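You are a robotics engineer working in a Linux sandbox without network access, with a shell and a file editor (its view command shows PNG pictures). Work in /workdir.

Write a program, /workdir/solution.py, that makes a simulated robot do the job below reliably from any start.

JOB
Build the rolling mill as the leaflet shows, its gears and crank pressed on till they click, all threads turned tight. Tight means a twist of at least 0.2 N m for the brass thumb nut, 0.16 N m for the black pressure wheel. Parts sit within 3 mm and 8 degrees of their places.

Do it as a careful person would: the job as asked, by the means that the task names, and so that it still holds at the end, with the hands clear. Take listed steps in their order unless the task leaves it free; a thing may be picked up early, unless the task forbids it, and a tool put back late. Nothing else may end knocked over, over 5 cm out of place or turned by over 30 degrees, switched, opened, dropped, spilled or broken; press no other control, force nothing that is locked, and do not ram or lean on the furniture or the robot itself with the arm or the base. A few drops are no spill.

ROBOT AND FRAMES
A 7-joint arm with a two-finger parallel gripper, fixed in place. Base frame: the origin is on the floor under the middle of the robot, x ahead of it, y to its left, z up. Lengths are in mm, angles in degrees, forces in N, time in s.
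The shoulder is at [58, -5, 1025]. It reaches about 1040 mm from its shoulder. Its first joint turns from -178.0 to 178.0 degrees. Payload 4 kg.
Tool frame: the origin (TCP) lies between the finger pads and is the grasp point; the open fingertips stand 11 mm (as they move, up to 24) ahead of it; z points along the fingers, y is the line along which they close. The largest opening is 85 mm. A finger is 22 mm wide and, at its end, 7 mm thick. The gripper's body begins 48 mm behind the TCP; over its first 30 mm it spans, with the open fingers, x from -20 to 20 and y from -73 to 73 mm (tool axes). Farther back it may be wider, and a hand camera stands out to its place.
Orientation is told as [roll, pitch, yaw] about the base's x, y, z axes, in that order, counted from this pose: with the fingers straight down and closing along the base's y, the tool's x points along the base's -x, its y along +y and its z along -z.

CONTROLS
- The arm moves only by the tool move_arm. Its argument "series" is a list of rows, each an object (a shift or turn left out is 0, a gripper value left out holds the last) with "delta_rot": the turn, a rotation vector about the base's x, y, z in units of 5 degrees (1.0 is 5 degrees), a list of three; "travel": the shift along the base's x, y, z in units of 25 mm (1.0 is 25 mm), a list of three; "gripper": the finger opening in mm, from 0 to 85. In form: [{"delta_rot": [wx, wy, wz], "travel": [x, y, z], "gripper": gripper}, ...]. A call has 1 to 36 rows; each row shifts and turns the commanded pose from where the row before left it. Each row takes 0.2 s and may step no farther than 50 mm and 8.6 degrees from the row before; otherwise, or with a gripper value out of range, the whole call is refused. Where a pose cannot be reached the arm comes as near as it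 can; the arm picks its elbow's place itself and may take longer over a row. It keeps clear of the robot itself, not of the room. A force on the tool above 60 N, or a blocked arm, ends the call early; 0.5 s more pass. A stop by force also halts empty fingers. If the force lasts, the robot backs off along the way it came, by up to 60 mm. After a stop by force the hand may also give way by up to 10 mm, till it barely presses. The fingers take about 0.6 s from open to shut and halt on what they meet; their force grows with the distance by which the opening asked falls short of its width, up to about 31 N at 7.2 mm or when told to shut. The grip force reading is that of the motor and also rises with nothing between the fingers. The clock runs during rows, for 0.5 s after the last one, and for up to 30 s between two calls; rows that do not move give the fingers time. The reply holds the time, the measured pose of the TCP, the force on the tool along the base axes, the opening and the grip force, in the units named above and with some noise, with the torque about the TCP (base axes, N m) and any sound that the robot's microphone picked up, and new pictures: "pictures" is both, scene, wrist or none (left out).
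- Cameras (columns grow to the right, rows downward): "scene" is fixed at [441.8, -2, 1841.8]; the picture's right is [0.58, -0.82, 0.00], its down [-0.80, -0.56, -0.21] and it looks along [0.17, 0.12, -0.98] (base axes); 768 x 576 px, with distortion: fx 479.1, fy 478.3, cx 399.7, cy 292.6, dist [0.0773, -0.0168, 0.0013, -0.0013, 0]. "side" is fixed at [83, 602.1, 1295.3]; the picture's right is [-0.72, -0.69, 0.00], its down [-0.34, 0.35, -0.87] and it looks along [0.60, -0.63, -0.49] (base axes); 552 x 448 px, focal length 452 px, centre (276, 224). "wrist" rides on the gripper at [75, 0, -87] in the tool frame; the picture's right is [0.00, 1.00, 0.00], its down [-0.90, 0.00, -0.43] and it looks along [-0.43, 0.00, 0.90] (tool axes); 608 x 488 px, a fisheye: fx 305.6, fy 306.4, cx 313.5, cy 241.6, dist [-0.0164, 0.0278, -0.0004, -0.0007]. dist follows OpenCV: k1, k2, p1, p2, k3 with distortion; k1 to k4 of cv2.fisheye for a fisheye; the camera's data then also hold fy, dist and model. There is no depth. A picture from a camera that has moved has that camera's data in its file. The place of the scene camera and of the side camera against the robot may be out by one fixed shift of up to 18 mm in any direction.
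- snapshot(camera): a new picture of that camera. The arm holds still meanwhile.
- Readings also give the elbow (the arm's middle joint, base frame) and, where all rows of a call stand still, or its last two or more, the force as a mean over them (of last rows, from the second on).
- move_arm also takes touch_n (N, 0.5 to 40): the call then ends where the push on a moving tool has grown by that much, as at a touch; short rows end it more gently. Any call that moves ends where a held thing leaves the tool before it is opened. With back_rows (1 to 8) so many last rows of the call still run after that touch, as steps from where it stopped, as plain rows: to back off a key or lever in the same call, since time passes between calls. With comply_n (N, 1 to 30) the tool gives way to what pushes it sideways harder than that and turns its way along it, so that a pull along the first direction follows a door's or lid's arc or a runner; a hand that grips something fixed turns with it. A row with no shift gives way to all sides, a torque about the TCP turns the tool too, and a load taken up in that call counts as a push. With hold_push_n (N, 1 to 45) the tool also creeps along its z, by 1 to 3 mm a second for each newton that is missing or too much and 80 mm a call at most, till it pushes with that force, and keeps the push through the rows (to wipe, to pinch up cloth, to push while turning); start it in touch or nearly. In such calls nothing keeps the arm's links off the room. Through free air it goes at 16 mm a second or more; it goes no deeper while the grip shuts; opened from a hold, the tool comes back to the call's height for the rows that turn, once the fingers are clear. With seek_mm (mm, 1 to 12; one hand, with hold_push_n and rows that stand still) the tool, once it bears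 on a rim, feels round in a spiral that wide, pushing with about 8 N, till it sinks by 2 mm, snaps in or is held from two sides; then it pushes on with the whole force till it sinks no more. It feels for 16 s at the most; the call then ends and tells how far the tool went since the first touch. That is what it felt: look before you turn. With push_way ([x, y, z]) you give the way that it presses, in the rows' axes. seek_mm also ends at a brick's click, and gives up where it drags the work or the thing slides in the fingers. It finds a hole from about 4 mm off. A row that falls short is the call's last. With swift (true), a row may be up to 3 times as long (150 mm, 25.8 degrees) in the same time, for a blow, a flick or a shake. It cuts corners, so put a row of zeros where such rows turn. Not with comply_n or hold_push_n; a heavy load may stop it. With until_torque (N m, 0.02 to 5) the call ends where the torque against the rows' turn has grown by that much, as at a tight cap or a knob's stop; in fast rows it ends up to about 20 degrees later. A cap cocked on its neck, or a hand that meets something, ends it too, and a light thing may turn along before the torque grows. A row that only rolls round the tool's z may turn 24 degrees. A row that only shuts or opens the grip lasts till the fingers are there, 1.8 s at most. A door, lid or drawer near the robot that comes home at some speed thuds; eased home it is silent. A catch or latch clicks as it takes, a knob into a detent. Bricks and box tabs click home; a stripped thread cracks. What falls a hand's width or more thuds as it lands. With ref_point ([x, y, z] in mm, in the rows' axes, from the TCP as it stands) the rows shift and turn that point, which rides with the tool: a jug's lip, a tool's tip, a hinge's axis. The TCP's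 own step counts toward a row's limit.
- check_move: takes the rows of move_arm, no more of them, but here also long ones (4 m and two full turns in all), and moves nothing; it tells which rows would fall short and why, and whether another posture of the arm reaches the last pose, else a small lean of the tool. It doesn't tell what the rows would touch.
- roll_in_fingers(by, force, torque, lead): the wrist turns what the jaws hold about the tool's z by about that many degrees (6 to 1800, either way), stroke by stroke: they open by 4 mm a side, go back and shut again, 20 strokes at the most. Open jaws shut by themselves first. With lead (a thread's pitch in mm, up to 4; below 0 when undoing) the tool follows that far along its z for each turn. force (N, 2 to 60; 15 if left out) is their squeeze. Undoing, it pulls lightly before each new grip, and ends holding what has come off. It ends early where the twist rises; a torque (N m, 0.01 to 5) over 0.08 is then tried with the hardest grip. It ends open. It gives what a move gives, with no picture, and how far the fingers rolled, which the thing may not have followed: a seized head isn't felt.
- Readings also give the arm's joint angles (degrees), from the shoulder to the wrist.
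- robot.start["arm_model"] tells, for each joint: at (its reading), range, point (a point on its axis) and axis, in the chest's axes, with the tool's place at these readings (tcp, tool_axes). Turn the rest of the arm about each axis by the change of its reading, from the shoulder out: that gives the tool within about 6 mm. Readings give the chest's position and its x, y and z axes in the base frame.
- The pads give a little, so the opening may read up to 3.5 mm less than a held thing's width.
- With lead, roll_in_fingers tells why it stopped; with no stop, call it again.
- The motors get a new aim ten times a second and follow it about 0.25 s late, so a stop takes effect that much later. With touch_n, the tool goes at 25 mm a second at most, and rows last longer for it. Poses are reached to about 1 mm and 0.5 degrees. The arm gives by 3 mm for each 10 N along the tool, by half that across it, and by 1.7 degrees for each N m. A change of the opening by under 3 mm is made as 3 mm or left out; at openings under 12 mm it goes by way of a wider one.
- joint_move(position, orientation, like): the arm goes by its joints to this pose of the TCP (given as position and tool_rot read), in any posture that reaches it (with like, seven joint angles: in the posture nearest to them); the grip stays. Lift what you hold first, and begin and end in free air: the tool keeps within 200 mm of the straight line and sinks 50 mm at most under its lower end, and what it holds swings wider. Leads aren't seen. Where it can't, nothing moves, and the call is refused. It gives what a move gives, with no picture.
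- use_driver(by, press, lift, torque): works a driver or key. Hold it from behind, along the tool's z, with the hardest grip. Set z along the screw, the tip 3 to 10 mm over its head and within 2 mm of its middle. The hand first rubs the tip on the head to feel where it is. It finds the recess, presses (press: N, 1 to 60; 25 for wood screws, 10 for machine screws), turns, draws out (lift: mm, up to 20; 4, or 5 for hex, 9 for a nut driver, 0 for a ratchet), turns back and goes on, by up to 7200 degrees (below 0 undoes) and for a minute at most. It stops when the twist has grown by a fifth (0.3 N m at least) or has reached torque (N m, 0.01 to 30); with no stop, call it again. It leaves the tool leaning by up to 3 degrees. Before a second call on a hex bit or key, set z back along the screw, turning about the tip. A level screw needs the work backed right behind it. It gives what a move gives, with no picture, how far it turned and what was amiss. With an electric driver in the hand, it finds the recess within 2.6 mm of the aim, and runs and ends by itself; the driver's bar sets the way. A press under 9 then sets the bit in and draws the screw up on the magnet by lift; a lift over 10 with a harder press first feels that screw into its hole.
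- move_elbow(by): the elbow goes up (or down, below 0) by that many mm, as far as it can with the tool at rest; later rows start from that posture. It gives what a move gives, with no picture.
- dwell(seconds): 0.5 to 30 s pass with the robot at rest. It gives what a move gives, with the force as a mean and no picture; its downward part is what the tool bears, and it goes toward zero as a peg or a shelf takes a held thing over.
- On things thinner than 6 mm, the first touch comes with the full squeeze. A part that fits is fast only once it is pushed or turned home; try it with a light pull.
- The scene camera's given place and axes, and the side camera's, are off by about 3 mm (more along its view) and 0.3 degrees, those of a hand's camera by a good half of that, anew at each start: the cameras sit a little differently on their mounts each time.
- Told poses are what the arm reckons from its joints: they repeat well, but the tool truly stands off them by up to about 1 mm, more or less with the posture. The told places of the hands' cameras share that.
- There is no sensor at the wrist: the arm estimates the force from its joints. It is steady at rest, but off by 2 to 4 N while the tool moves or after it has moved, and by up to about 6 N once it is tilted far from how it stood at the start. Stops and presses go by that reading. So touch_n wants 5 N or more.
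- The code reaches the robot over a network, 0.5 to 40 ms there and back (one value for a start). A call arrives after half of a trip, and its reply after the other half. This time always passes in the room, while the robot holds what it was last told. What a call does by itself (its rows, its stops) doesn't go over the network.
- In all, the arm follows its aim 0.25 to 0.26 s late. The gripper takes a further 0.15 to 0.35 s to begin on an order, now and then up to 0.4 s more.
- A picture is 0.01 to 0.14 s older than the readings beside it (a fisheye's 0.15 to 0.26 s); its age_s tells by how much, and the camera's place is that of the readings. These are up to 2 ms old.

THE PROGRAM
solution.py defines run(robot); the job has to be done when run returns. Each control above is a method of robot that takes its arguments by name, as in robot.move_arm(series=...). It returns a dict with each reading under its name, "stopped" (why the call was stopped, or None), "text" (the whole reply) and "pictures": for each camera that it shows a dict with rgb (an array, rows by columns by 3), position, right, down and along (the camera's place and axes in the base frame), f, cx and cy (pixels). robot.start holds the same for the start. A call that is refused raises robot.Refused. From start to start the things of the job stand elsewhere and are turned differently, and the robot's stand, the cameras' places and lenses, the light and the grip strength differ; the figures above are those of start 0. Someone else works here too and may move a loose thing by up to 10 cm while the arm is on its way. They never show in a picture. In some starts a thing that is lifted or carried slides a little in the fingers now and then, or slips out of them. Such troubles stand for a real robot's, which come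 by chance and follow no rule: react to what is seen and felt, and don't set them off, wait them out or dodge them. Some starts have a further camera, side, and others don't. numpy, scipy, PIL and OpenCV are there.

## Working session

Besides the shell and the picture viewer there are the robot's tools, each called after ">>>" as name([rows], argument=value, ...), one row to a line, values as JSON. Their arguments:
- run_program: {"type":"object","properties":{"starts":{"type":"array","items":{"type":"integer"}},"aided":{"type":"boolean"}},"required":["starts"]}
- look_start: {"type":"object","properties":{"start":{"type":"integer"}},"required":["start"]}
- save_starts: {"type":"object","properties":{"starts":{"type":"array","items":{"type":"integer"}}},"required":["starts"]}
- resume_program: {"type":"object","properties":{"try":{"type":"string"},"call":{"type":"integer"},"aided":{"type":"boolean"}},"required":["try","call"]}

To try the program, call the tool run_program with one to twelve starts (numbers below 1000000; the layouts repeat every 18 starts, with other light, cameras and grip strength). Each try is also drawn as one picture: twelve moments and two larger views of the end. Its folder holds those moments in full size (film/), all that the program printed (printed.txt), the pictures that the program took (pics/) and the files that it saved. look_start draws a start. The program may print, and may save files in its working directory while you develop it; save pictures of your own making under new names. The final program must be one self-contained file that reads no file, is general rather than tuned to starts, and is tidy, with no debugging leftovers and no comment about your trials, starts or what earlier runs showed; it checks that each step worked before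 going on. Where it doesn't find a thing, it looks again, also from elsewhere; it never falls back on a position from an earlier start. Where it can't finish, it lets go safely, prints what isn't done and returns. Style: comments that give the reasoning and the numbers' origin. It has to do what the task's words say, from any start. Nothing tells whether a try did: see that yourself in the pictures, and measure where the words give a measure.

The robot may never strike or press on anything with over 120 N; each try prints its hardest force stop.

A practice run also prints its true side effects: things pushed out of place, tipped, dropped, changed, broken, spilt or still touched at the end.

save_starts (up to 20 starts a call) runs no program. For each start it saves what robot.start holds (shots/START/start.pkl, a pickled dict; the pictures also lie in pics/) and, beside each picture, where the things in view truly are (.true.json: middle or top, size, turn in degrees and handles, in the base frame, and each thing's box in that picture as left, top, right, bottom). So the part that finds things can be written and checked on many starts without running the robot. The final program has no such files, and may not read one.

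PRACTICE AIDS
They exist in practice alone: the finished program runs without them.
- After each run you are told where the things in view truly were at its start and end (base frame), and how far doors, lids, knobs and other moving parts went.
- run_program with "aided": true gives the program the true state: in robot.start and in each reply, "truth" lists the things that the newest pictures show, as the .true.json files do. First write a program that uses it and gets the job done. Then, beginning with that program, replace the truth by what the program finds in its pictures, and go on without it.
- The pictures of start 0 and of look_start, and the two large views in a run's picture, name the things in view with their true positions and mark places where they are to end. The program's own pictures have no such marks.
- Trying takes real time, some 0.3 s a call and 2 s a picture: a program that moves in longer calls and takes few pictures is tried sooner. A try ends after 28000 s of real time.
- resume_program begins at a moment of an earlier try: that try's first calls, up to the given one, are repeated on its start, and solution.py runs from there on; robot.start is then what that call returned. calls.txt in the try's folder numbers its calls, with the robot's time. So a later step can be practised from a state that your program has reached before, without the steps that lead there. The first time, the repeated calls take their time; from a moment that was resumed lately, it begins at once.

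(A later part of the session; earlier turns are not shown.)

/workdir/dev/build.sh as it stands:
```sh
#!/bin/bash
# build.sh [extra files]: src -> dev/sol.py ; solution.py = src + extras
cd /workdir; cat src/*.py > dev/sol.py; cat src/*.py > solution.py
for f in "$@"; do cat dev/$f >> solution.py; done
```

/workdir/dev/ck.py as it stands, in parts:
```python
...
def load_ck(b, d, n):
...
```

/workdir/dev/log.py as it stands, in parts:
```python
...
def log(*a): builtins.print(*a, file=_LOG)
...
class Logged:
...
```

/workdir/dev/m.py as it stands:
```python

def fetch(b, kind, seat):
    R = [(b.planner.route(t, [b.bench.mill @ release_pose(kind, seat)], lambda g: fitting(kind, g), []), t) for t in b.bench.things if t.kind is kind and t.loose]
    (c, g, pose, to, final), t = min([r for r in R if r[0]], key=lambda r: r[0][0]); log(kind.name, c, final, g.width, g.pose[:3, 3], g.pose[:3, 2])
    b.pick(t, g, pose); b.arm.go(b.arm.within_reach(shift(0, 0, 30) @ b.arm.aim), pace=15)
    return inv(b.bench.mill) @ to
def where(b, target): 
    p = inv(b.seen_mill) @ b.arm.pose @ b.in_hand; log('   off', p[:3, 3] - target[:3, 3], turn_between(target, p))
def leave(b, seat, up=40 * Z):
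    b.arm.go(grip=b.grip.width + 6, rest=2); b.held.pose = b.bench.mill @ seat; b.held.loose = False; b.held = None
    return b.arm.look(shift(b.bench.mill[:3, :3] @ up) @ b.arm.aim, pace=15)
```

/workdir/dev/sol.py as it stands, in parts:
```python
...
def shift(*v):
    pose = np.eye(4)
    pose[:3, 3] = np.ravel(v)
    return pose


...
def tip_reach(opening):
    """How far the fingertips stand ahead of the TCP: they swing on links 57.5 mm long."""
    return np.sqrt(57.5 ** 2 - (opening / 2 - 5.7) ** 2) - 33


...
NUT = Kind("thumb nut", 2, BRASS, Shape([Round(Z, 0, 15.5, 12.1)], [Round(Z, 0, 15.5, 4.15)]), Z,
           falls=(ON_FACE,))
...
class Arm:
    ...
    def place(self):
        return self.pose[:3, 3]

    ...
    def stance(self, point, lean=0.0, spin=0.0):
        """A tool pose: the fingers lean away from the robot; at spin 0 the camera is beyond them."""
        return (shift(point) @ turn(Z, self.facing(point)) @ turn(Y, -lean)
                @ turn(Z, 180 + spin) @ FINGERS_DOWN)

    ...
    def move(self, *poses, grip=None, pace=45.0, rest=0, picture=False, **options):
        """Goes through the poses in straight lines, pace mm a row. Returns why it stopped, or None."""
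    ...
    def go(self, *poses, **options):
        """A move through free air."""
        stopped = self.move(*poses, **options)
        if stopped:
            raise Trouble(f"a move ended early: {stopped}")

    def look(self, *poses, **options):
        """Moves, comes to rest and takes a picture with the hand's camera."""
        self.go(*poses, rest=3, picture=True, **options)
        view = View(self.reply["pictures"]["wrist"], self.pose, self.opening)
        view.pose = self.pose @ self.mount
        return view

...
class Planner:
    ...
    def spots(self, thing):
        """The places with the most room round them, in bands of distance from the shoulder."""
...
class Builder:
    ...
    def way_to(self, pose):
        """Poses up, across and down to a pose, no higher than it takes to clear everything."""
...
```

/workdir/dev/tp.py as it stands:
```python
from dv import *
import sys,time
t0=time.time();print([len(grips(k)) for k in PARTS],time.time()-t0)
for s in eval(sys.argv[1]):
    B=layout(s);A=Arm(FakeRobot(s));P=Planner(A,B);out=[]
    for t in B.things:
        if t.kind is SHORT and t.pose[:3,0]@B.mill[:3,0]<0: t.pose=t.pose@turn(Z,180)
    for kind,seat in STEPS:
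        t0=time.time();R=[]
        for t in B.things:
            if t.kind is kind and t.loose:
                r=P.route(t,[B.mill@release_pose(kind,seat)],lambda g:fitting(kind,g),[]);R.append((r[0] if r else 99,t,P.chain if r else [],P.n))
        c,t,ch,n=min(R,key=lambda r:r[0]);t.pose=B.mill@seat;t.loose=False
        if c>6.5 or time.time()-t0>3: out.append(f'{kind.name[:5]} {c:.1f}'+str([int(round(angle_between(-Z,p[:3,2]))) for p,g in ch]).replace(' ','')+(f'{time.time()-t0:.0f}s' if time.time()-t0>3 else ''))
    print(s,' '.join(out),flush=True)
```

```bash
cd /workdir
grep -v "view\|way h" runs/012_start14/log.txt | sed -n '14,34p' | cut -c1-170; echo ...;  grep -v "view\|way h\|  #" runs/012_start14/log.txt | sed -n '13,200p' | cut -c1-120;  tail -9 runs/012_start14/log.txt | cut -c1-250; grep -c . runs/012_start14/calls.txt; grep "stopp\|sound\|thud" runs/012_start14/log.txt | cut -c1-300
```

```text
  #14 t43 move n9 pic g=85.0 p[689.7 128.5 986.6] F[0.2 -0.2 1.2] T[0.15 -0.06 0.11] o85.1 g0.0 j[17 49 -12 81 6] 
  #15 t46 move n9 pic g=85.0 p[560.8 247.4 986.8] F[-1.1 1.3 0.8] T[-0.23 -0.13 0.06] o85.1 g0.1 j[12 73 -8 70 6] 
mount [-0.12 -1.03  1.32  0.    0.   -0.04 -0.68  0.47 -1.57 -0.06  0.01 -0.  ] 0.6835141777992249
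mill [546.25 203.39 740.92] missing []
== ck 15 0 lower bearing real 62s
lower bearing 5.0862914096059155 True 14.8 [ 0.    0.   33.97] [ 0.  0. -1.]
  #16 t60 move n12 pic g=30.8 p[358.9 87.7 835.9] F[-0.9 0.2 -0.8] T[-0.05 -0.18 0.16] o31.1 g0.1 j[14 129 -10 31 12] 
seen [0.05 0.12 0.  ] [0.52] 0.74 0.9992927864214993
  #17 t61 move n6 p[430.3 109.8 790.2] F[0.9 -0.9 -1.1] T[0.26 0.17 0.08] o31.1 g0.0 j[11 117 -12 30 13] 
  #18 t63 move n2 touch_n=8 p[429.9 109.4 775.3] F[-0.6 -0.2 0.1] T[0.06 -0.16 0.17] o31.1 g0.2 j[11 118 -14 27 15] 
  #19 t64 move n2 g=0.0 p[429.9 109.4 775.4] F[-0.6 -0.1 0.1] T[0.08 -0.18 0.16] o15.1 g40.7 j[11 118 -14 27 15] 
grip 0.29999999999999893
  #20 t65 move n3 p[430.0 109.7 805.7] F[2.0 -0.6 2.2] T[0.2 0.29 0.07] o15.1 g40.8 j[12 117 -12 32 14] 
  #21 t68 move n13 pic p[517.4 232.2 891.8] F[-0.6 -0.7 0.2] T[0.11 -0.21 0.03] o15.1 g40.9 j[8 86 -6 58 23] 
frame [ 0.19 -0.19  0.11] [-0.19] 0.73
hand [ 0.98  0.44 -2.54 -0.05 -1.1   0.05] ray -2.77 perp -0.42 y 0.43 0.88
  #22 t70 move n3 p[517.1 233.3 888.7] F[-1.2 -0.7 1.0] T[0.14 -0.27 0.12] o15.1 g40.7 j[8 86 -6 58 22] 
   off [-0.16  0.59  9.82] [0.1  0.1  0.09]
== ck 22 hover real 88s
  #23 t71 move n3 pic touch_n=7 p[517.8 233.5 887.1] F[-1.4 0.1 2.5] T[0.02 -0.31 0.11] o15.1 g40.7 j[8 87 -6 57 23] stopped in row 2: the force on the tool changed by as
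   off [0.2  1.53 8.22] [0.6  0.1  0.19]
...
   off [-0.91 -0.86 -3.78] [ 0.4  -0.4   0.09]
== ck 27 1 lower bearing real 105s
lower bearing 5.4175605542403575 True 14.8 [-0.   -2.   34.89] [ 0.    0.09 -1.  ]
seen [ 0.27 -0.29  0.  ] [0.66] 0.74 0.9600694444444444
grip 0.29999999999999893
frame [ 0.1  -0.04  0.07] [-0.04] 0.66
hand [ 0.83 -0.04 -2.65 -0.04  1.15  0.02] ray -2.55 perp -0.90 y -0.04 0.77
   off [0.12 0.56 9.99] [-0.1  -0.1  -0.04]
== ck 34 hover real 123s
   off [ 0.4   0.42 -0.31] [-0.1  -0.1  -0.04]
== ck 37 2 long roller real 131s
long roller 4.599400181938977 True 33.8 [ -0.    0.  -15.4] [0. 0. 1.]
seen [-0.18  0.17  0.  ] [0.01] 0.44 1.0381610143284197
grip -0.19999999999999574
frame [-0.1  -0.2   0.06] [-0.02] 0.59
hand [ 0.87 -0.17 -2.17  0.    1.11  0.18] ray -2.57 perp -0.47 y -0.12 0.53
   off [ 0.08 -0.18 68.04] [ 0.1   0.1  -0.21]
== ck 44 hover real 148s
   off [0.37 0.55 1.34] [ 0.2   0.1  -0.21]
== ck 47 3 spacer real 157s
spacer 5.236370473817352 True 14.8 [ 0.    0.   43.47] [ 0.  0. -1.]
seen [-0.45  0.24  0.  ] [-0.76] 0.76 0.9921465968586387
grip 0.29999999999999893
frame [-0.12 -0.33 -0.29] [-0.1] 0.73
hand [ 3.17  0.62 -2.01  0.01  3.57 -0.03] ray -2.80 perp 0.69 y 0.63 0.68
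   off [ 0.03 -0.1  19.82] [ 0.   -0.2   0.01]
== ck 54 hover real 182s
   off [ 0.24  0.12 -0.08] [ 0.   -0.2   0.01]
== ck 57 4 spacer real 189s
spacer 6.076016576817516 True 14.8 [ 0.    9.29 45.92] [-0.   -0.42 -0.91]
seen [-0.07  0.17  0.  ] [0.33] 0.71 0.8802325581395349
grip 0.0
frame [ 0.12 -0.04 -0.09] [0.04] 0.66
hand [-0.68  0.41  0.7  -0.06  1.45  0.05] ray 1.30 perp -0.46 y 0.39 0.59
   off [ 0.39  0.71 19.99] [ 0.   -0.09  0.22]
== ck 64 hover real 213s
   off [ 0.17 -0.06  0.09] [ 0.   -0.09  0.22]
== ck 67 5 short roller real 221s
short roller 4.589712676801959 True 33.8 [ -0.    0.  -15.4] [0. 0. 1.]
seen [-0.04  0.05  0.  ] [-0.3] 0.55 1.0451078295973653
grip -0.19999999999999574
frame [-0.32  0.03 -0.03] [0.41] 0.61
hand [-0.03  0.42 -0.97 -0.01 -1.31  0.11] ray -0.67 perp -0.46 y 0.43 0.46
   off [-0.02  0.3  34.31] [ 0.1  -0.2  -0.24]
== ck 74 hover real 240s
   off [-0.15 -0.36  2.01] [-0.    0.    0.16]
== ck 77 6 upper bearing real 249s
upper bearing 5.08593189708891 True 14.8 [ 0.    0.   33.97] [ 0.  0. -1.]
seen [-0.12 -0.26  0.  ] [0.46] 0.84 0.9909525805331291
grip 0.0
frame [-0.1   0.09  0.5 ] [-0.11] 0.71
hand [ 0.36 -0.46 -1.48 -0.05 -1.93  0.04] ray -1.60 perp -0.24 y -0.46 0.81
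   off [-0.11  0.38 10.  ] [ 0.   -0.2   0.11]
== ck 84 hover real 271s
   off [-0.03 -0.1   0.3 ] [-0.1   0.4   0.11]
== ck 87 7 upper bearing real 280s
upper bearing 5.234267930647436 True 14.8 [ 0.    0.   33.97] [ 0.  0. -1.]
seen [ 0.01 -0.07  0.  ] [-0.3] 0.74 0.9882400551057876
grip 0.29999999999999893
frame [0.12 0.02 0.04] [-0.01] 0.64
hand [ 0.27 -0.63 -2.32  0.05 -1.89 -0.04] ray -2.26 perp -0.79 y -0.62 0.83
   off [0.04 0.04 9.75] [0.1  0.1  0.13]
== ck 94 hover real 298s
   off [ 0.18  0.04 -0.35] [0.1  0.1  0.13]
== ck 97 8 steel table real 305s
steel table 4.79828195057031 True 44 [-0.   20.72 24.74] [-0.   -0.09 -1.  ]
seen [-0.48  0.3   0.  ] [-0.02] 0.96 1.0
grip 0.0
frame [-0.07 -0.51 -0.07] [-0.] 0.64
hand [ 0.33  0.15 -0.26 -0.07  0.42 -0.07] ray -0.37 perp 0.14 y 0.15 0.81
   off [-0.27  0.26 13.09] [ 0.    0.2  -0.24]
== ck 104 hover real 325s
   off [-0.09  0.16  1.43] [ 0.1   0.1  -0.25]
== ck 107 9 steel table real 332s
steel table 5.652913518467235 True 44 [ 0.  22.6 25.9] [-0.   -0.26 -0.97]
seen [0.57 0.27 0.  ] [-0.23] 0.89 0.9861319966583124
grip 0.0
  way h 160 need 8.8
  #108 t259 move n20 pic g=53.0 p[874.3 -12.6 826.3] F[-1.4 0.3 1.8] T[-0.03 -0.23 0.22] o53.2 g0.0 j[0 14 13 73 128] 
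  view 51
seen [0.57 0.27 0.  ] [-0.23] 0.89 0.9861319966583124
  #109 t261 move n7 p[793.5 72.8 778.9] F[-1.6 -1.2 0.1] T[0.24 -0.46 0.28] o53.2 g0.0 j[2 40 12 64 118] 
  #110 t262 move n2 touch_n=8 p[794.0 72.9 766.7] F[-1.2 -1.9 1.5] T[0.52 -0.22 0.19] o53.2 g0.1 j[2 40 12 62 118] 
  #111 t264 move n2 g=0.0 p[794.0 72.8 767.0] F[-1.2 -2.1 1.4] T[0.54 -0.2 0.17] o44.0 g40.7 j[2 40 12 62 118] 
grip 0.0
  #112 t266 move n3 p[794.1 73.0 797.1] F[0.6 1.2 0.9] T[-0.28 0.11 0.08] o23.5 g2.5 j[1 39 12 66 119] stopped in row 3: the held thing left the tool; the commanded pose is now the measured one
112
  #23 t71 move n3 pic touch_n=7 p[517.8 233.5 887.1] F[-1.4 0.1 2.5] T[0.02 -0.31 0.11] o15.1 g40.7 j[8 87 -6 57 23] stopped in row 2: the force on the tool changed by as much as was asked; the commanded pose now lies on the row's line, as far along as the tool got
  #24 t77 move n5 hold_push_n=8 seek_mm=3 p[515.1 233.0 875.0] F[-0.9 -0.6 7.4] T[0.3 -0.19 0.09] o15.1 g41.3 j[8 88 -5 55 22] the tool went since the first touch: [-2.5, -0.4, -12.0] | stopped in row 5: it sank and bears again, or is held from two sides; the commanded pose is now the measured one
  #25 t78 move n3 touch_n=7 p[515.2 232.9 875.1] F[0.2 -1.2 -2.8] T[-0.19 0.17 0.05] o15.1 g40.7 j[8 88 -5 55 22] stopped in row 3: the force on the tool changed by as much as was asked; the commanded pose now lies on the row's line, as far along as the tool got
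  #75 t190 move n3 pic touch_n=7 p[545.9 203.5 845.0] F[-1.3 0.9 0.9] T[-0.13 -0.19 0.08] o33.6 g41.0 j[29 87 -23 56 -49] stopped in row 3: the force on the tool changed by as much as was asked; the commanded pose now lies on the row's line, as far along as the tool got
  #112 t266 move n3 p[794.1 73.0 797.1] F[0.6 1.2 0.9] T[-0.28 0.11 0.08] o23.5 g2.5 j[1 39 12 66 119] stopped in row 3: the held thing left the tool; the commanded pose is now the measured one
```

View /workdir/runs/012_start14/film.png

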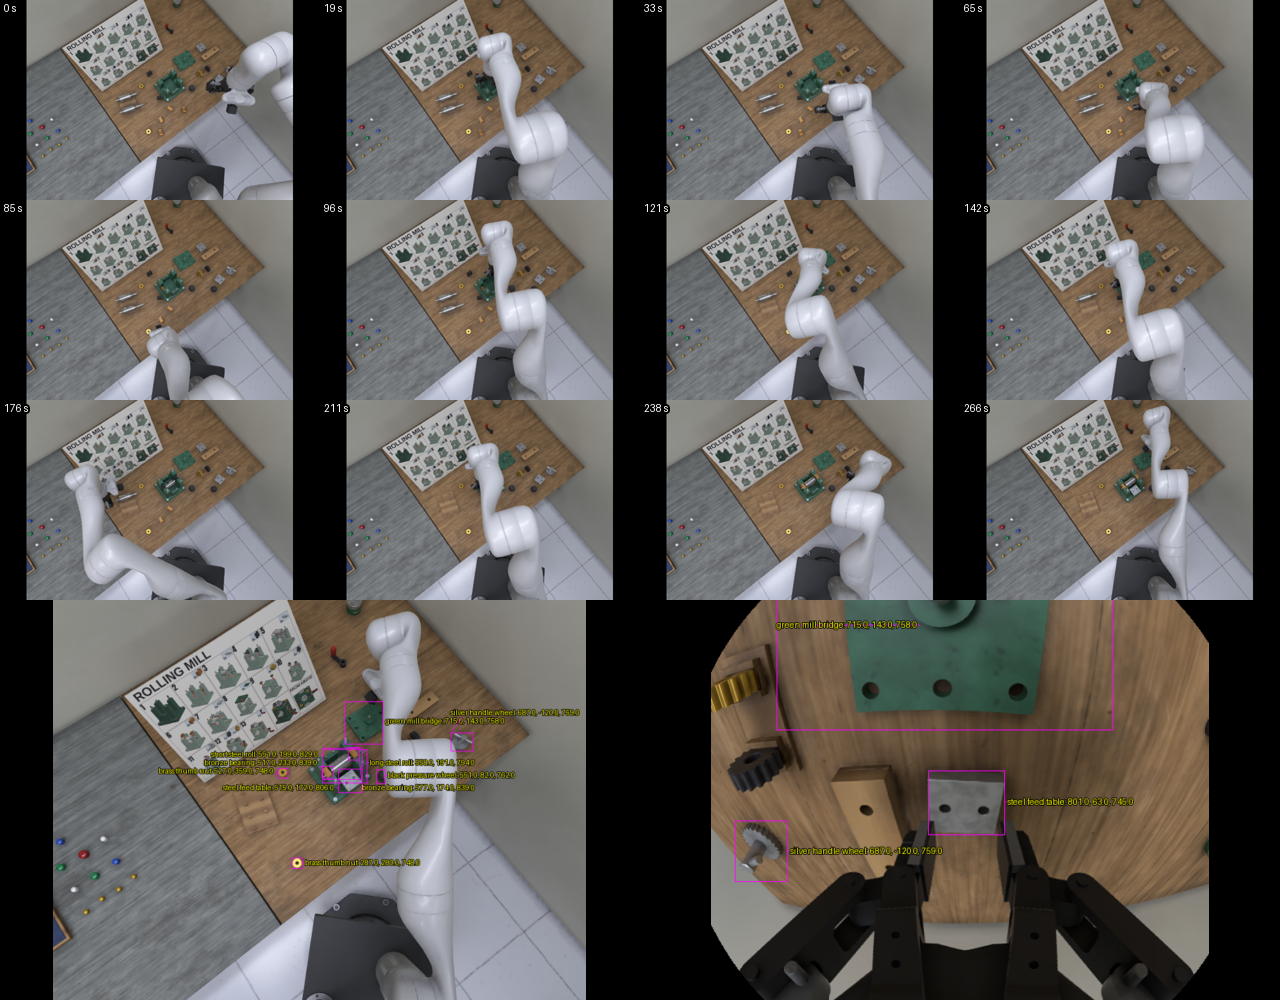

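```bash
cd /workdir/dev; cat > e6.py <<'E'
def run(robot):
    robot=Logged(robot); b=Builder(robot); a=b.arm; load_ck(b,12,107)
    t=[t for t in b.bench.things if t.kind is NUT][0]
    for (spot,c),op in zip(b.planner.spots(t)[1:5:1],(0,44,20,20)):
        p=a.stance(spot+(tip_reach(op)+5)*Z)
        v=a.look(*b.way_to(p),grip=op); log('truth',len(a.reply.get('truth',[])))
        pickle.dump(a.reply.get('truth'),open(f'truth{v.n}.pkl','wb'))
        a.move(shift(0,0,-12)@p,touch_n=6,pace=2); log('level',a.place[2]-tip_reach(a.opening))
        a.move(rest=3); log('level',a.place[2]-tip_reach(a.opening))
        a.go(shift(0,0,20)@p)
    r=robot.snapshot(camera='scene'); pickle.dump(r.get('truth'),open(f'truthS.pkl','wb')); log(str(r.get('truth'))[:1500])
E
./build.sh log.py ck.py m.py e6.py
```

```text
(no output)
```

>>> resume_program(try="012_start14", call=107, aided=true)

```text
start 14: the program ran to its end; ended at 279 s after 17 calls; force stops 0; side effects: none; picture: runs/013_start14/film.png
truly, at the start (base frame, mm): 
truly, at the end (base frame, mm): bronze bearing middle [577.0, 173.0, 784.0], turned -45.0 degrees; black spacer block middle [517.0, 233.0, 811.0], turned -44.0 degrees; bronze bearing middle [577.0, 174.0, 839.0], turned -45.0 degrees; steel feed table middle [809.0, 55.0, 745.0], turned 44.0 degrees; bronze bearing middle [517.0, 233.0, 784.0], turned -45.0 degrees; black spacer block middle [577.0, 174.0, 811.0], turned 135.0 degrees; bronze bearing middle [517.0, 233.0, 839.0], turned -44.0 degrees; steel feed table middle [515.0, 172.0, 806.0], turned -45.0 degrees; long steel roll middle [558.0, 191.0, 794.0], turned 45.0 degrees; short steel roll middle [551.0, 199.0, 829.0], turned -134.0 degrees;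 green mill bridge middle [715.0, 143.0, 758.0], turned -49.0 degrees; silver handle wheel middle [687.0, -120.0, 759.0], turned 68.0 degrees; brass thumb nut middle [287.0, 280.0, 748.0], turned 89.0 degrees; brass thumb nut middle [527.0, 359.0, 748.0], turned 31.0 degrees; black pressure wheel middle [551.0, 82.0, 762.0], turned -161.0 degrees; black pressure wheel middle [562.0, -37.0, 762.0], turned -88.0 degrees
```

```bash
cd /workdir; ls runs | tail -1; grep -v "view\|way h" runs/013*/log.txt | cut -c1-1500 | sed 's/the force on the tool changed.*//'
```

```text
013_start14
  #108 t258 move n12 pic g=0.0 p[300.0 344.7 770.1] F[-1.1 -0.6 1.6] T[0.2 -0.42 0.28] o0.0 g33.0 j[9 111 -11 31 10] 
truth 16
  #109 t260 move n6 touch_n=6 p[300.2 344.9 764.0] F[-0.4 -0.9 1.3] T[0.09 -0.24 0.24] o0.0 g32.7 j[8 112 -11 30 10] stopped in row 6: 
level 739.7832192447006
  #110 t261 move n4 p[300.2 345.0 764.1] F[-0.4 -0.9 1.0] T[0.08 -0.26 0.24] o0.0 g32.8 j[8 112 -11 30 10] 
level 739.8832192447006
  #111 t262 move n1 p[300.0 345.1 790.4] F[-0.8 -2.0 0.8] T[0.46 -0.16 0.0] o0.0 g32.7 j[9 111 -10 33 10] 
  #112 t264 move n7 pic g=44.0 p[351.0 395.9 767.8] F[-0.2 -1.0 0.9] T[0.29 -0.13 0.12] o44.5 g0.0 j[9 98 -10 38 9] 
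truth 16
  #113 t266 move n6 touch_n=6 p[350.8 395.9 767.8] F[-0.1 -0.9 0.6] T[0.18 0.07 0.09] o44.5 g0.0 j[9 98 -10 38 9] stopped in row 3: 
level 745.7332450565679
  #114 t267 move n4 p[350.9 395.9 767.8] F[0.0 -1.0 0.4] T[0.17 0.07 0.09] o44.5 g0.3 j[9 98 -10 38 9] 
level 745.7332450565679
  #115 t268 move n1 p[351.8 395.6 788.3] F[0.7 -0.9 -1.1] T[0.18 -0.01 0.01] o44.5 g0.0 j[9 96 -10 42 8] 
  #116 t270 move n7 pic g=20.0 p[412.6 439.2 774.9] F[-1.0 -2.1 10.4] T[0.08 -0.33 0.22] o19.6 g0.4 j[10 81 -10 49 7] 
truth 16
  #117 t272 move n9 touch_n=6 p[412.9 438.8 773.5] F[-0.7 -0.9 1.1] T[0.22 -0.23 0.22] o19.6 g0.1 j[10 80 -10 49 7] stopped in row 4: 
level 749.1463601852506
  #118 t273 move n4 p[410.9 438.7 773.5] F[-0.1 0.2 0.7] T[0.04 -0.1 0.15] o19.6 g0.0 j[10 81 -10 49 7] 
level 749.1463601852506
  #119 t274 move n1 p[408.0 438.0 791.0] F[1.0 -1.1 -0.8] T[0.12 -0.02 0.17] o19.6 g0.1 j[10 81 -9 51 7] 
  #120 t276 move n7 pic g=20.0 p[476.7 472.2 770.7] F[-0.6 -0.4 1.0] T[0.17 -0.1 0.24] o19.6 g0.1 j[10 62 -10 60 6] 
truth 16
  #121 t277 move n7 touch_n=6 p[476.7 472.1 769.9] F[-0.5 -0.3 2.1] T[0.07 -0.05 0.13] o19.6 g0.2 j[10 62 -10 60 6] stopped in row 4: 
level 745.5463601852506
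  #122 t278 move n4 p[476.8 472.3 769.9] F[-0.3 -0.2 1.6] T[0.09 -0.07 0.12] o19.6 g0.1 j[10 62 -10 60 6] 
level 745.5463601852506
  #123 t279 move n1 p[478.5 471.8 789.3] F[-0.9 -0.9 0.1] T[0.13 -0.07 0.15] o19.6 g0.1 j[10 62 -10 61 6] 
[{'name': 'bronze bearing', 'centre': [577.0, 173.0, 784.0], 'size': [15.0, 29.0, 20.0], 'yaw': -45.0, 'tilt': 0, 'foot_top_z': [774.0, 794.0]}, {'name': 'black spacer block', 'centre': [517.0, 233.0, 811.0], 'size': [15.0, 29.0, 35.0], 'yaw': -44.0, 'tilt': 0, 'foot_top_z': [794.0, 829.0]}, {'name': 'bronze bearing', 'centre': [577.0, 174.0, 839.0], 'size': [15.0, 29.0, 20.0], 'yaw': -45.0, 'tilt': 180, 'foot_top_z': [829.0, 849.0]}, {'name': 'steel feed table', 'centre': [809.0, 55.0, 745.0], 'size': [44.0, 44.0, 10.0], 'yaw': 44.0, 'tilt': 0, 'foot_top_z': [740.0, 750.0]}, {'name': 'bronze bearing', 'centre': [517.0, 233.0, 784.0], 'size': [15.0, 29.0, 20.0], 'yaw': -45.0, 'tilt': 0, 'foot_top_z': [774.0, 794.0]}, {'name': 'black spacer block', 'centre': [577.0, 174.0, 811.0], 'size': [15.0, 29.0, 35.0], 'yaw': 135.0, 'tilt': 0, 'foot_top_z': [794.0, 829.0]}, {'name': 'bronze bearing', 'centre': [517.0, 233.0, 839.0], 'size': [15.0, 29.0, 20.0], 'yaw': -44.0, 'tilt': 180, 'foot_top_z': [829.0, 849.0]}, {'name': 'steel feed table', 'centre': [515.0, 172.0, 806.0], 'size': [44.0, 44.0, 10.0], 'yaw': -45.0, 'tilt': 0, 'foot_top_z': [801.0, 811.0]}, {'name': 'long steel roll', 'centre': [558.0, 191.0, 794.0], 'size': [34.0, 34.0, 140.0], 'yaw': 45.0, 'tilt': 90, 'foot_top_z': [776.0, 812.0]}, {'name': 'short steel roll', 'centre': [551.0, 199.0, 829.0], 'size': [34.0, 34.0, 122.0], 'yaw': -134.0, 'tilt': 90, 'foot_top_z': [811.0, 846.0]}, {'name': 'green mill bridge', 'centre'
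```

```bash
cd /workdir; wc -l src/*.py dev/*.py; cat dev/build.sh
```

```text
     9 src/00_head.py
   178 src/10_geom.py
    37 src/20_shapes.py
    95 src/25_parts.py
   206 src/30_view.py
   160 src/40_arm.py
   206 src/50_bench.py
   191 src/60_plan.py
    32 src/65_steps.py
   149 src/70_builder.py
    81 dev/base.py
    19 dev/ck.py
    32 dev/dims.py
    94 dev/dv.py
    12 dev/e1.py
    28 dev/e2.py
    17 dev/e3.py
    21 dev/e4.py
    33 dev/e5.py
    11 dev/e6.py
    32 dev/log.py
    11 dev/m.py
  1263 dev/sol.py
    10 dev/t.py
     9 dev/t2.py
    15 dev/tp.py
    23 dev/vw.py
  2974 total
#!/bin/bash
# build.sh [extra files]: src -> dev/sol.py ; solution.py = src + extras
cd /workdir; cat src/*.py > dev/sol.py; cat src/*.py > solution.py
for f in "$@"; do cat dev/$f >> solution.py; done
```

```bash
cd /workdir; cat src/00_head.py src/10_geom.py src/20_shapes.py src/25_parts.py
```

```text
"""Builds the rolling mill of the leaflet."""
import functools
import itertools
import re

import cv2
import numpy as np
from scipy import ndimage
from scipy.spatial.transform import Rotation

# ---------------------------------------------------------------- geometry
# A pose is a 4 x 4 matrix; lengths are in mm and angles in degrees.

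X, Y, Z = np.eye(3)
inv = np.linalg.inv


def norm(v):
    return np.linalg.norm(v, axis=-1)


def unit(v):
    v = np.asarray(v, float)
    return v / (np.linalg.norm(v, axis=-1, keepdims=True) + 1e-12)


def wrap(angle, period=360.0):
    return (angle + period / 2) % period - period / 2


def shift(*v):
    pose = np.eye(4)
    pose[:3, 3] = np.ravel(v)
    return pose


def turn(axis, angle=1.0):
    pose = np.eye(4)
    pose[:3, :3] = cv2.Rodrigues(np.radians(angle) * np.asarray(axis, float))[0]
    return pose


def apply(pose, points):
    return np.asarray(points, float) @ pose[:3, :3].T + pose[:3, 3]


def at(pose, point):
    """The same orientation at another place."""
    pose = pose.copy()
    pose[:3, 3] = point
    return pose


def turn_between(a, b):
    """The rotation vector (base axes) that takes pose a's axes to pose b's."""
    return Rotation.from_matrix(b[:3, :3] @ a[:3, :3].T).as_rotvec(degrees=True)


def heading(v):
    return np.degrees(np.arctan2(v[1], v[0]))


def angle_between(a, b):
    return np.degrees(np.arccos(np.clip(unit(a) @ unit(b), -1, 1)))


def nudge(pose, x):
    """The pose shifted by x[:3] and turned about its origin by x[3:], in the outer axes."""
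    return at(turn(x[3:6]) @ pose, pose[:3, 3] + x[:3])


def between(a, b, part):
    return nudge(a, part * np.r_[b[:3, 3] - a[:3, 3], turn_between(a, b)])


def spaced(lo, hi, step):
    count = max(1, int(round(abs(hi - lo) / step)))
    return lo + (hi - lo) * (np.arange(count) + 0.5) / count


class Box:
    """An axis-parallel box given by its three ranges; a number h stands for (-h, h)."""

    def __init__(self, *ranges):
        self.lo, self.hi = np.array([sorted(r) if np.ndim(r) else (-r, r) for r in ranges], float).T

    def distance(self, points):
        q = np.abs(points - (self.lo + self.hi) / 2) - (self.hi - self.lo) / 2
        return np.maximum(np.maximum(q[..., 0], q[..., 1]), q[..., 2])

    def edges(self, step):
        """Rows of a point on an edge and the edge's direction there."""
        rows = []
        for i, j, k in ((0, 1, 2), (1, 2, 0), (2, 0, 1)):
            along = spaced(self.lo[i], self.hi[i], step)
            for a, b in itertools.product((self.lo, self.hi), repeat=2):
                row = np.zeros((len(along), 6))
                row[:, i], row[:, j], row[:, k], row[:, 3 + i] = along, a[j], b[k], 1
                rows.append(row)
        return rows

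    def outline(self, eye, step):
        return []


class Round:
    """A cylinder or cone about a line through centre, along a coordinate axis from lo to hi."""

    def __init__(self, axis, lo, hi, radius, end_radius=None, centre=(0, 0, 0)):
        self.axis, self.centre, self.ends = axis, np.array(centre, float), (lo, hi)
        self.radii = (radius, radius if end_radius is None else end_radius)

    def distance(self, points):
        i = int(np.argmax(self.axis))
        q = points - self.centre
        h, r = q[..., i], np.hypot(q[..., i - 1], q[..., i - 2])
        return np.maximum(np.maximum(self.ends[0] - h, h - self.ends[1]),
                          r - np.interp(h, self.ends, self.radii))

    def edges(self, step):
        rows = []
        a, b = np.roll(self.axis, 1), np.roll(self.axis, 2)
        for h, r in zip(self.ends, self.radii):
            t = spaced(0, 2 * np.pi, min(step / r, 0.5))[:, None]
            out = np.cos(t) * a + np.sin(t) * b
            rows.append(np.hstack([self.centre + h * self.axis + r * out, np.cross(self.axis, out)]))
        return rows

    def line(self, out, step):
        """The straight line on the mantle that lies in the direction out."""
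        h = spaced(*self.ends, step)[:, None]
        way = unit(np.diff(self.ends) * self.axis + np.diff(self.radii) * out)
        points = self.centre + h * self.axis + np.interp(h, self.ends, self.radii) * out
        return np.hstack([points, np.broadcast_to(way, points.shape)])

    def outline(self, eye, step):
        q = eye - self.centre
        q = q - (q @ self.axis) * self.axis
        c = min(1.0, np.mean(self.radii) / (norm(q) + 1e-9))
        side = np.sqrt(1 - c * c) * np.cross(self.axis, unit(q))
        return [self.line(c * unit(q) + s * side, step) for s in (-1, 1)]


class Shape:
    """A thing's form: the union of solids less the cuts."""

    def __init__(self, solids, cuts=(), step=1.5):
        self.solids, self.cuts, self.step = list(solids), list(cuts), step
        rows = [e for piece in self.solids + self.cuts for e in piece.edges(step)]
        rows += [cut.line(s * np.roll(cut.axis, 1), step)
                 for cut in self.cuts if isinstance(cut, Round) for s in (-1, 1)]
        rows = np.vstack(rows)
        # A true edge has neither none, half nor all of a small ring round it in the material.
        a = unit(np.cross(rows[:, 3:], np.eye(3)[np.argmin(np.abs(rows[:, 3:]), 1)]))
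        b = np.cross(rows[:, 3:], a)
        filled = sum(self.distance(rows[:, :3] + 0.2 * (np.cos(t) * a + np.sin(t) * b)) < 0
                     for t in spaced(0, 2 * np.pi, np.pi / 4))
        self.edges = rows[filled % 4 != 0]
        self.points = self.edges[:, :3]
        self.hulls = [np.vstack(solid.edges(step))[:, :3] for solid in self.solids]
        self.lo, self.hi = self.points.min(0), self.points.max(0)
        self.middle = (self.lo + self.hi) / 2
        self.radius = norm(self.points - self.middle).max()

    def distance(self, points):
        """Below 0 inside; outside, never more than the true distance."""
        d = np.minimum.reduce([solid.distance(points) for solid in self.solids])
        return np.maximum.reduce([d] + [-cut.distance(points) + 0.01 for cut in self.cuts])

    def hides(self, points, eye):
        """Which of the points the shape hides from the eye (all in its own axes)."""
        way = unit(eye - points)
        end = np.minimum(norm(eye - points) - 25, norm(points - self.middle) + self.radius)
        gone = np.full(len(points), 0.8)
        hidden = np.zeros(len(points), bool)
        live = np.arange(len(points))
        while len(live):
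            d = self.distance(points[live] + gone[live, None] * way[live])
            hidden[live] = d < -0.1
            gone[live] += np.maximum(d, 0.7 + 0.1 * gone[live])
            live = live[~hidden[live] & (gone[live] < end[live])]
        return hidden

    def seen_edges(self, eye):
        rows = np.vstack([self.edges] + [e for s in self.solids for e in s.outline(eye, self.step)])
        rows = rows[self.distance(rows[:, :3]) > -0.1]
        return rows[~self.hides(rows[:, :3], eye)]


# ---------------------------------------------------------------- the hand

def tip_reach(opening):
    """How far the fingertips stand ahead of the TCP: they swing on links 57.5 mm long."""
    return np.sqrt(57.5 ** 2 - (opening / 2 - 5.7) ** 2) - 33


def pads(opening):
    tip = tip_reach(opening)
    return [Box(11, (s * opening / 2, s * (opening / 2 + 7)), (tip - 37.5, tip)) for s in (-1, 1)]


HANDS = {}


def hand_shape(opening, margin=0.0):
    """The gripper, wrist and camera in tool axes, from the data sheet and side views."""
    key = round(opening), margin
    if key not in HANDS:
        half, tip = key[0] / 2, tip_reach(key[0])
        boxes = pads(key[0])
        for s in (-1, 1):
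            boxes += [Box(8, (s * half, s * (half + 12)), (tip - 38, tip - 4)),
                      Box(13.5, (s * (half + 1), s * (half + 18)), (tip - 45, tip - 31)),
                      Box(19.5, (s * (half + 1), s * (half + 32)), (tip - 58, tip - 38)),
                      Box(19.5, (0, s * (half / 2 + 52)), (-72, min(tip - 58, -47)))]
        boxes += [Box(20, 73, (-95, -62)), Box(31, 42, (-100, -66)),
                  Box((62, 100), 15, (-118, -82)), Box((-62, -30), 20, (-125, -85)),
                  Box((30, 85), 46, (-172, -140))]
        for box in boxes:
            box.lo, box.hi = box.lo - margin, box.hi + margin
        HANDS[key] = Shape(boxes + [Round(Z, -350, -92, 40)], step=5)
        HANDS[key].corners = np.array([corner for box in boxes
                                       for corner in itertools.product(*zip(box.lo, box.hi))])
    return HANDS[key]


# ---------------------------------------------------------------- the kit
# Sizes are measured in the hand camera's pictures. The mill's axes: x runs along the rollers
# toward the crank, y from the front to the back, z up from the table top.

SIDES = (-1, 1)
SLOT, STUD, PEG = 42.0, 35.0, 45.0      # the slots' x, the studs' y, the table pegs' y
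SILL, PEDESTAL, TOP = 33.0, 60.0, 111.5


def frame_shape():
    solids, cuts = [Box(65.6, 61.6, (0, 15.5))], []
    for s in SIDES:
        column = (s * 31.4, s * 52.6)
        solids += [Box(column, 43.6, (15.5, TOP)), Box(23.7, (s * 38.4, s * 51.6), (15.5, PEDESTAL)),
                   Round(Z, TOP, 124, 3.1, centre=(s * SLOT, -s * STUD, 0)),
                   Round(Z, TOP, 136, 3.75, centre=(s * SLOT, s * STUD, 0))]
        solids += [Round(Z, PEDESTAL, 71, 2.3, centre=(t * 12, s * PEG, 0)) for t in SIDES]
        cuts += [Box((s * 33.9, s * 50.2), 15, (SILL, TOP)), Box(column, 11.35, (SILL, TOP))]
    return Shape(solids, cuts, step=2)


def block_shape(height, *notches):
    return Shape([Box(7.4, 14.15, (0, height))],
                 [Round(X, -7.4, 7.4, 7.1, centre=(0, 0, z)) for z in notches])


def roller_shape(*more):
    return Shape([Round(X, -29.3, 29.3, 16.9), Round(X, -53.5, -29.3, 6.8), Round(X, 29.3, 55, 6.8),
                  Round(X, 55, 67.7, 5.2), *more])


class Kind:
    """A sort of thing: its form and colour, how many the kit has and how it may lie.

    The first of its rests is the way it is laid out, raised by the height of its stand; the
    others, turned by the given falls, are how it can come to lie once it has tipped over.
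    """

    def __init__(self, name, count, colour, shape, axis=None, half_turn=False, raised=0.0, falls=()):
        self.name, self.count, self.colour, self.shape, self.axis = name, count, colour, shape, axis
        self.twins = [np.eye(4)] + [turn(Z, 180)] * half_turn
        self.rests = [shift(0, 0, raised)]
        for fall in falls:
            self.rests.append(shift(0, 0, -apply(fall, shape.points)[:, 2].min()) @ fall)

    def yaws(self, rest, step):
        """The turns about the vertical under which it looks different."""
        if self.axis is not None and abs(rest[2, :3] @ self.axis) > 0.99:
            return [0.0]
        return np.arange(0, 180 if len(self.twins) > 1 and abs(rest[2, 2]) > 0.99 else 360, step)


FRAME = frame_shape()
GREEN, RED, BLACK, STEEL, BRASS, BRONZE, GLARE, WOOD, OTHER = range(9)
AS_IS, ON_FACE, ON_END, OVER = np.eye(4), turn(Y, 90), turn(X, 90), turn(X, 180)
GEAR = Shape([Round(X, -6.2, 6.2, 17.3)], [Round(X, -6.2, 6.2, 5.3)])

LOWER = Kind("lower bearing", 2, BRONZE, block_shape(19, 19), None, True, falls=(ON_FACE, ON_END, OVER))
UPPER = Kind("upper bearing", 2, BRONZE, block_shape(19, 0), None, True, falls=(ON_FACE, ON_END, OVER))
SPACER = Kind("spacer", 2, BLACK, block_shape(34.5, 0, 34.5), None, True, falls=(ON_FACE, ON_END))
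LONG = Kind("long roller", 1, STEEL, roller_shape(Round(X, 67.7, 84.5, 3.8)), X, raised=21.5, falls=(AS_IS,))
SHORT = Kind("short roller", 1, STEEL, roller_shape(), X, raised=21.5, falls=(AS_IS,))
TABLE = Kind("steel table", 2, STEEL, Shape(
    [Box(22, 21.8, (0, 9.5))], [Round(Z, 0, 9.5, 3.3, centre=(s * 12, 0, 0)) for s in SIDES]), None, True)
PLATE = Kind("top plate", 1, GREEN, Shape(
    [Box(53, 44, (0, 8.5)), Round(Z, 8.5, 18.2, 13), Round(Z, 18.2, 36, 3.1)],
    [Round(Z, 0, 8.5, 4.1, centre=(s * SLOT, t * STUD, 0)) for s in SIDES for t in (-1, 0, 1)]), None, True)
NUT = Kind("thumb nut", 2, BRASS, Shape([Round(Z, 0, 15.5, 12.1)], [Round(Z, 0, 15.5, 4.15)]), Z,
           falls=(ON_FACE,))
WHEEL = Kind("pressure wheel", 2, BLACK, Shape(
    [Round(Z, 0, 11.6, 3.7), Round(Z, 11.6, 22, 7.8), Round(Z, 22, 30, 18.5), Round(Z, 30, 44, 13.1)]), Z,
    falls=(turn(Y, 108), turn(Y, 56), OVER))
TEE = Kind("centre gear", 1, STEEL, Shape(
    [Round(Z, 0, 7.5, 24.5), Round(Z, 7.5, 38, 8), Round(X, -26, 26, 3.4, centre=(0, 0, 31))]), None, True,
    falls=(turn(X, 118), turn(X, 118) @ turn(Z, 19), turn(X, 118) @ turn(Z, -19), OVER))
BLACK_GEAR = Kind("black gear", 1, BLACK, GEAR, X, True, raised=22, falls=(ON_FACE, AS_IS))
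BRASS_GEAR = Kind("brass gear", 1, BRASS, GEAR, X, True, raised=22, falls=(ON_FACE, AS_IS))
CRANK = Kind("crank", 1, RED, Shape(
    [Round(Z, 0, 14.5, 9.9), Box((0, 46), 6, (0, 4)), Round(Z, 4, 43.5, 7.4, centre=(39, 0, 0))],
    [Round(Z, 0, 14.5, 4.6)]), falls=(turn(X, 90), turn(X, -90), turn(Y, 215)))
BLOCK = Kind("wooden block", 1, WOOD, Shape(
    [Box(55, 18, (0, 16))], [Round(Z, 3, 16, 4.2, centre=(s * 32, 0, 0)) for s in SIDES]), None, True)
PARTS = (LOWER, UPPER, SPACER, LONG, SHORT, TABLE, PLATE, NUT, WHEEL, TEE, BLACK_GEAR, BRASS_GEAR, CRANK)


class Thing:
    def __init__(self, kind, pose):
        self.kind, self.shape, self.pose = kind, kind.shape, pose
        self.loose = True

    @property
    def middle(self):
        return apply(self.pose, self.shape.middle)
```

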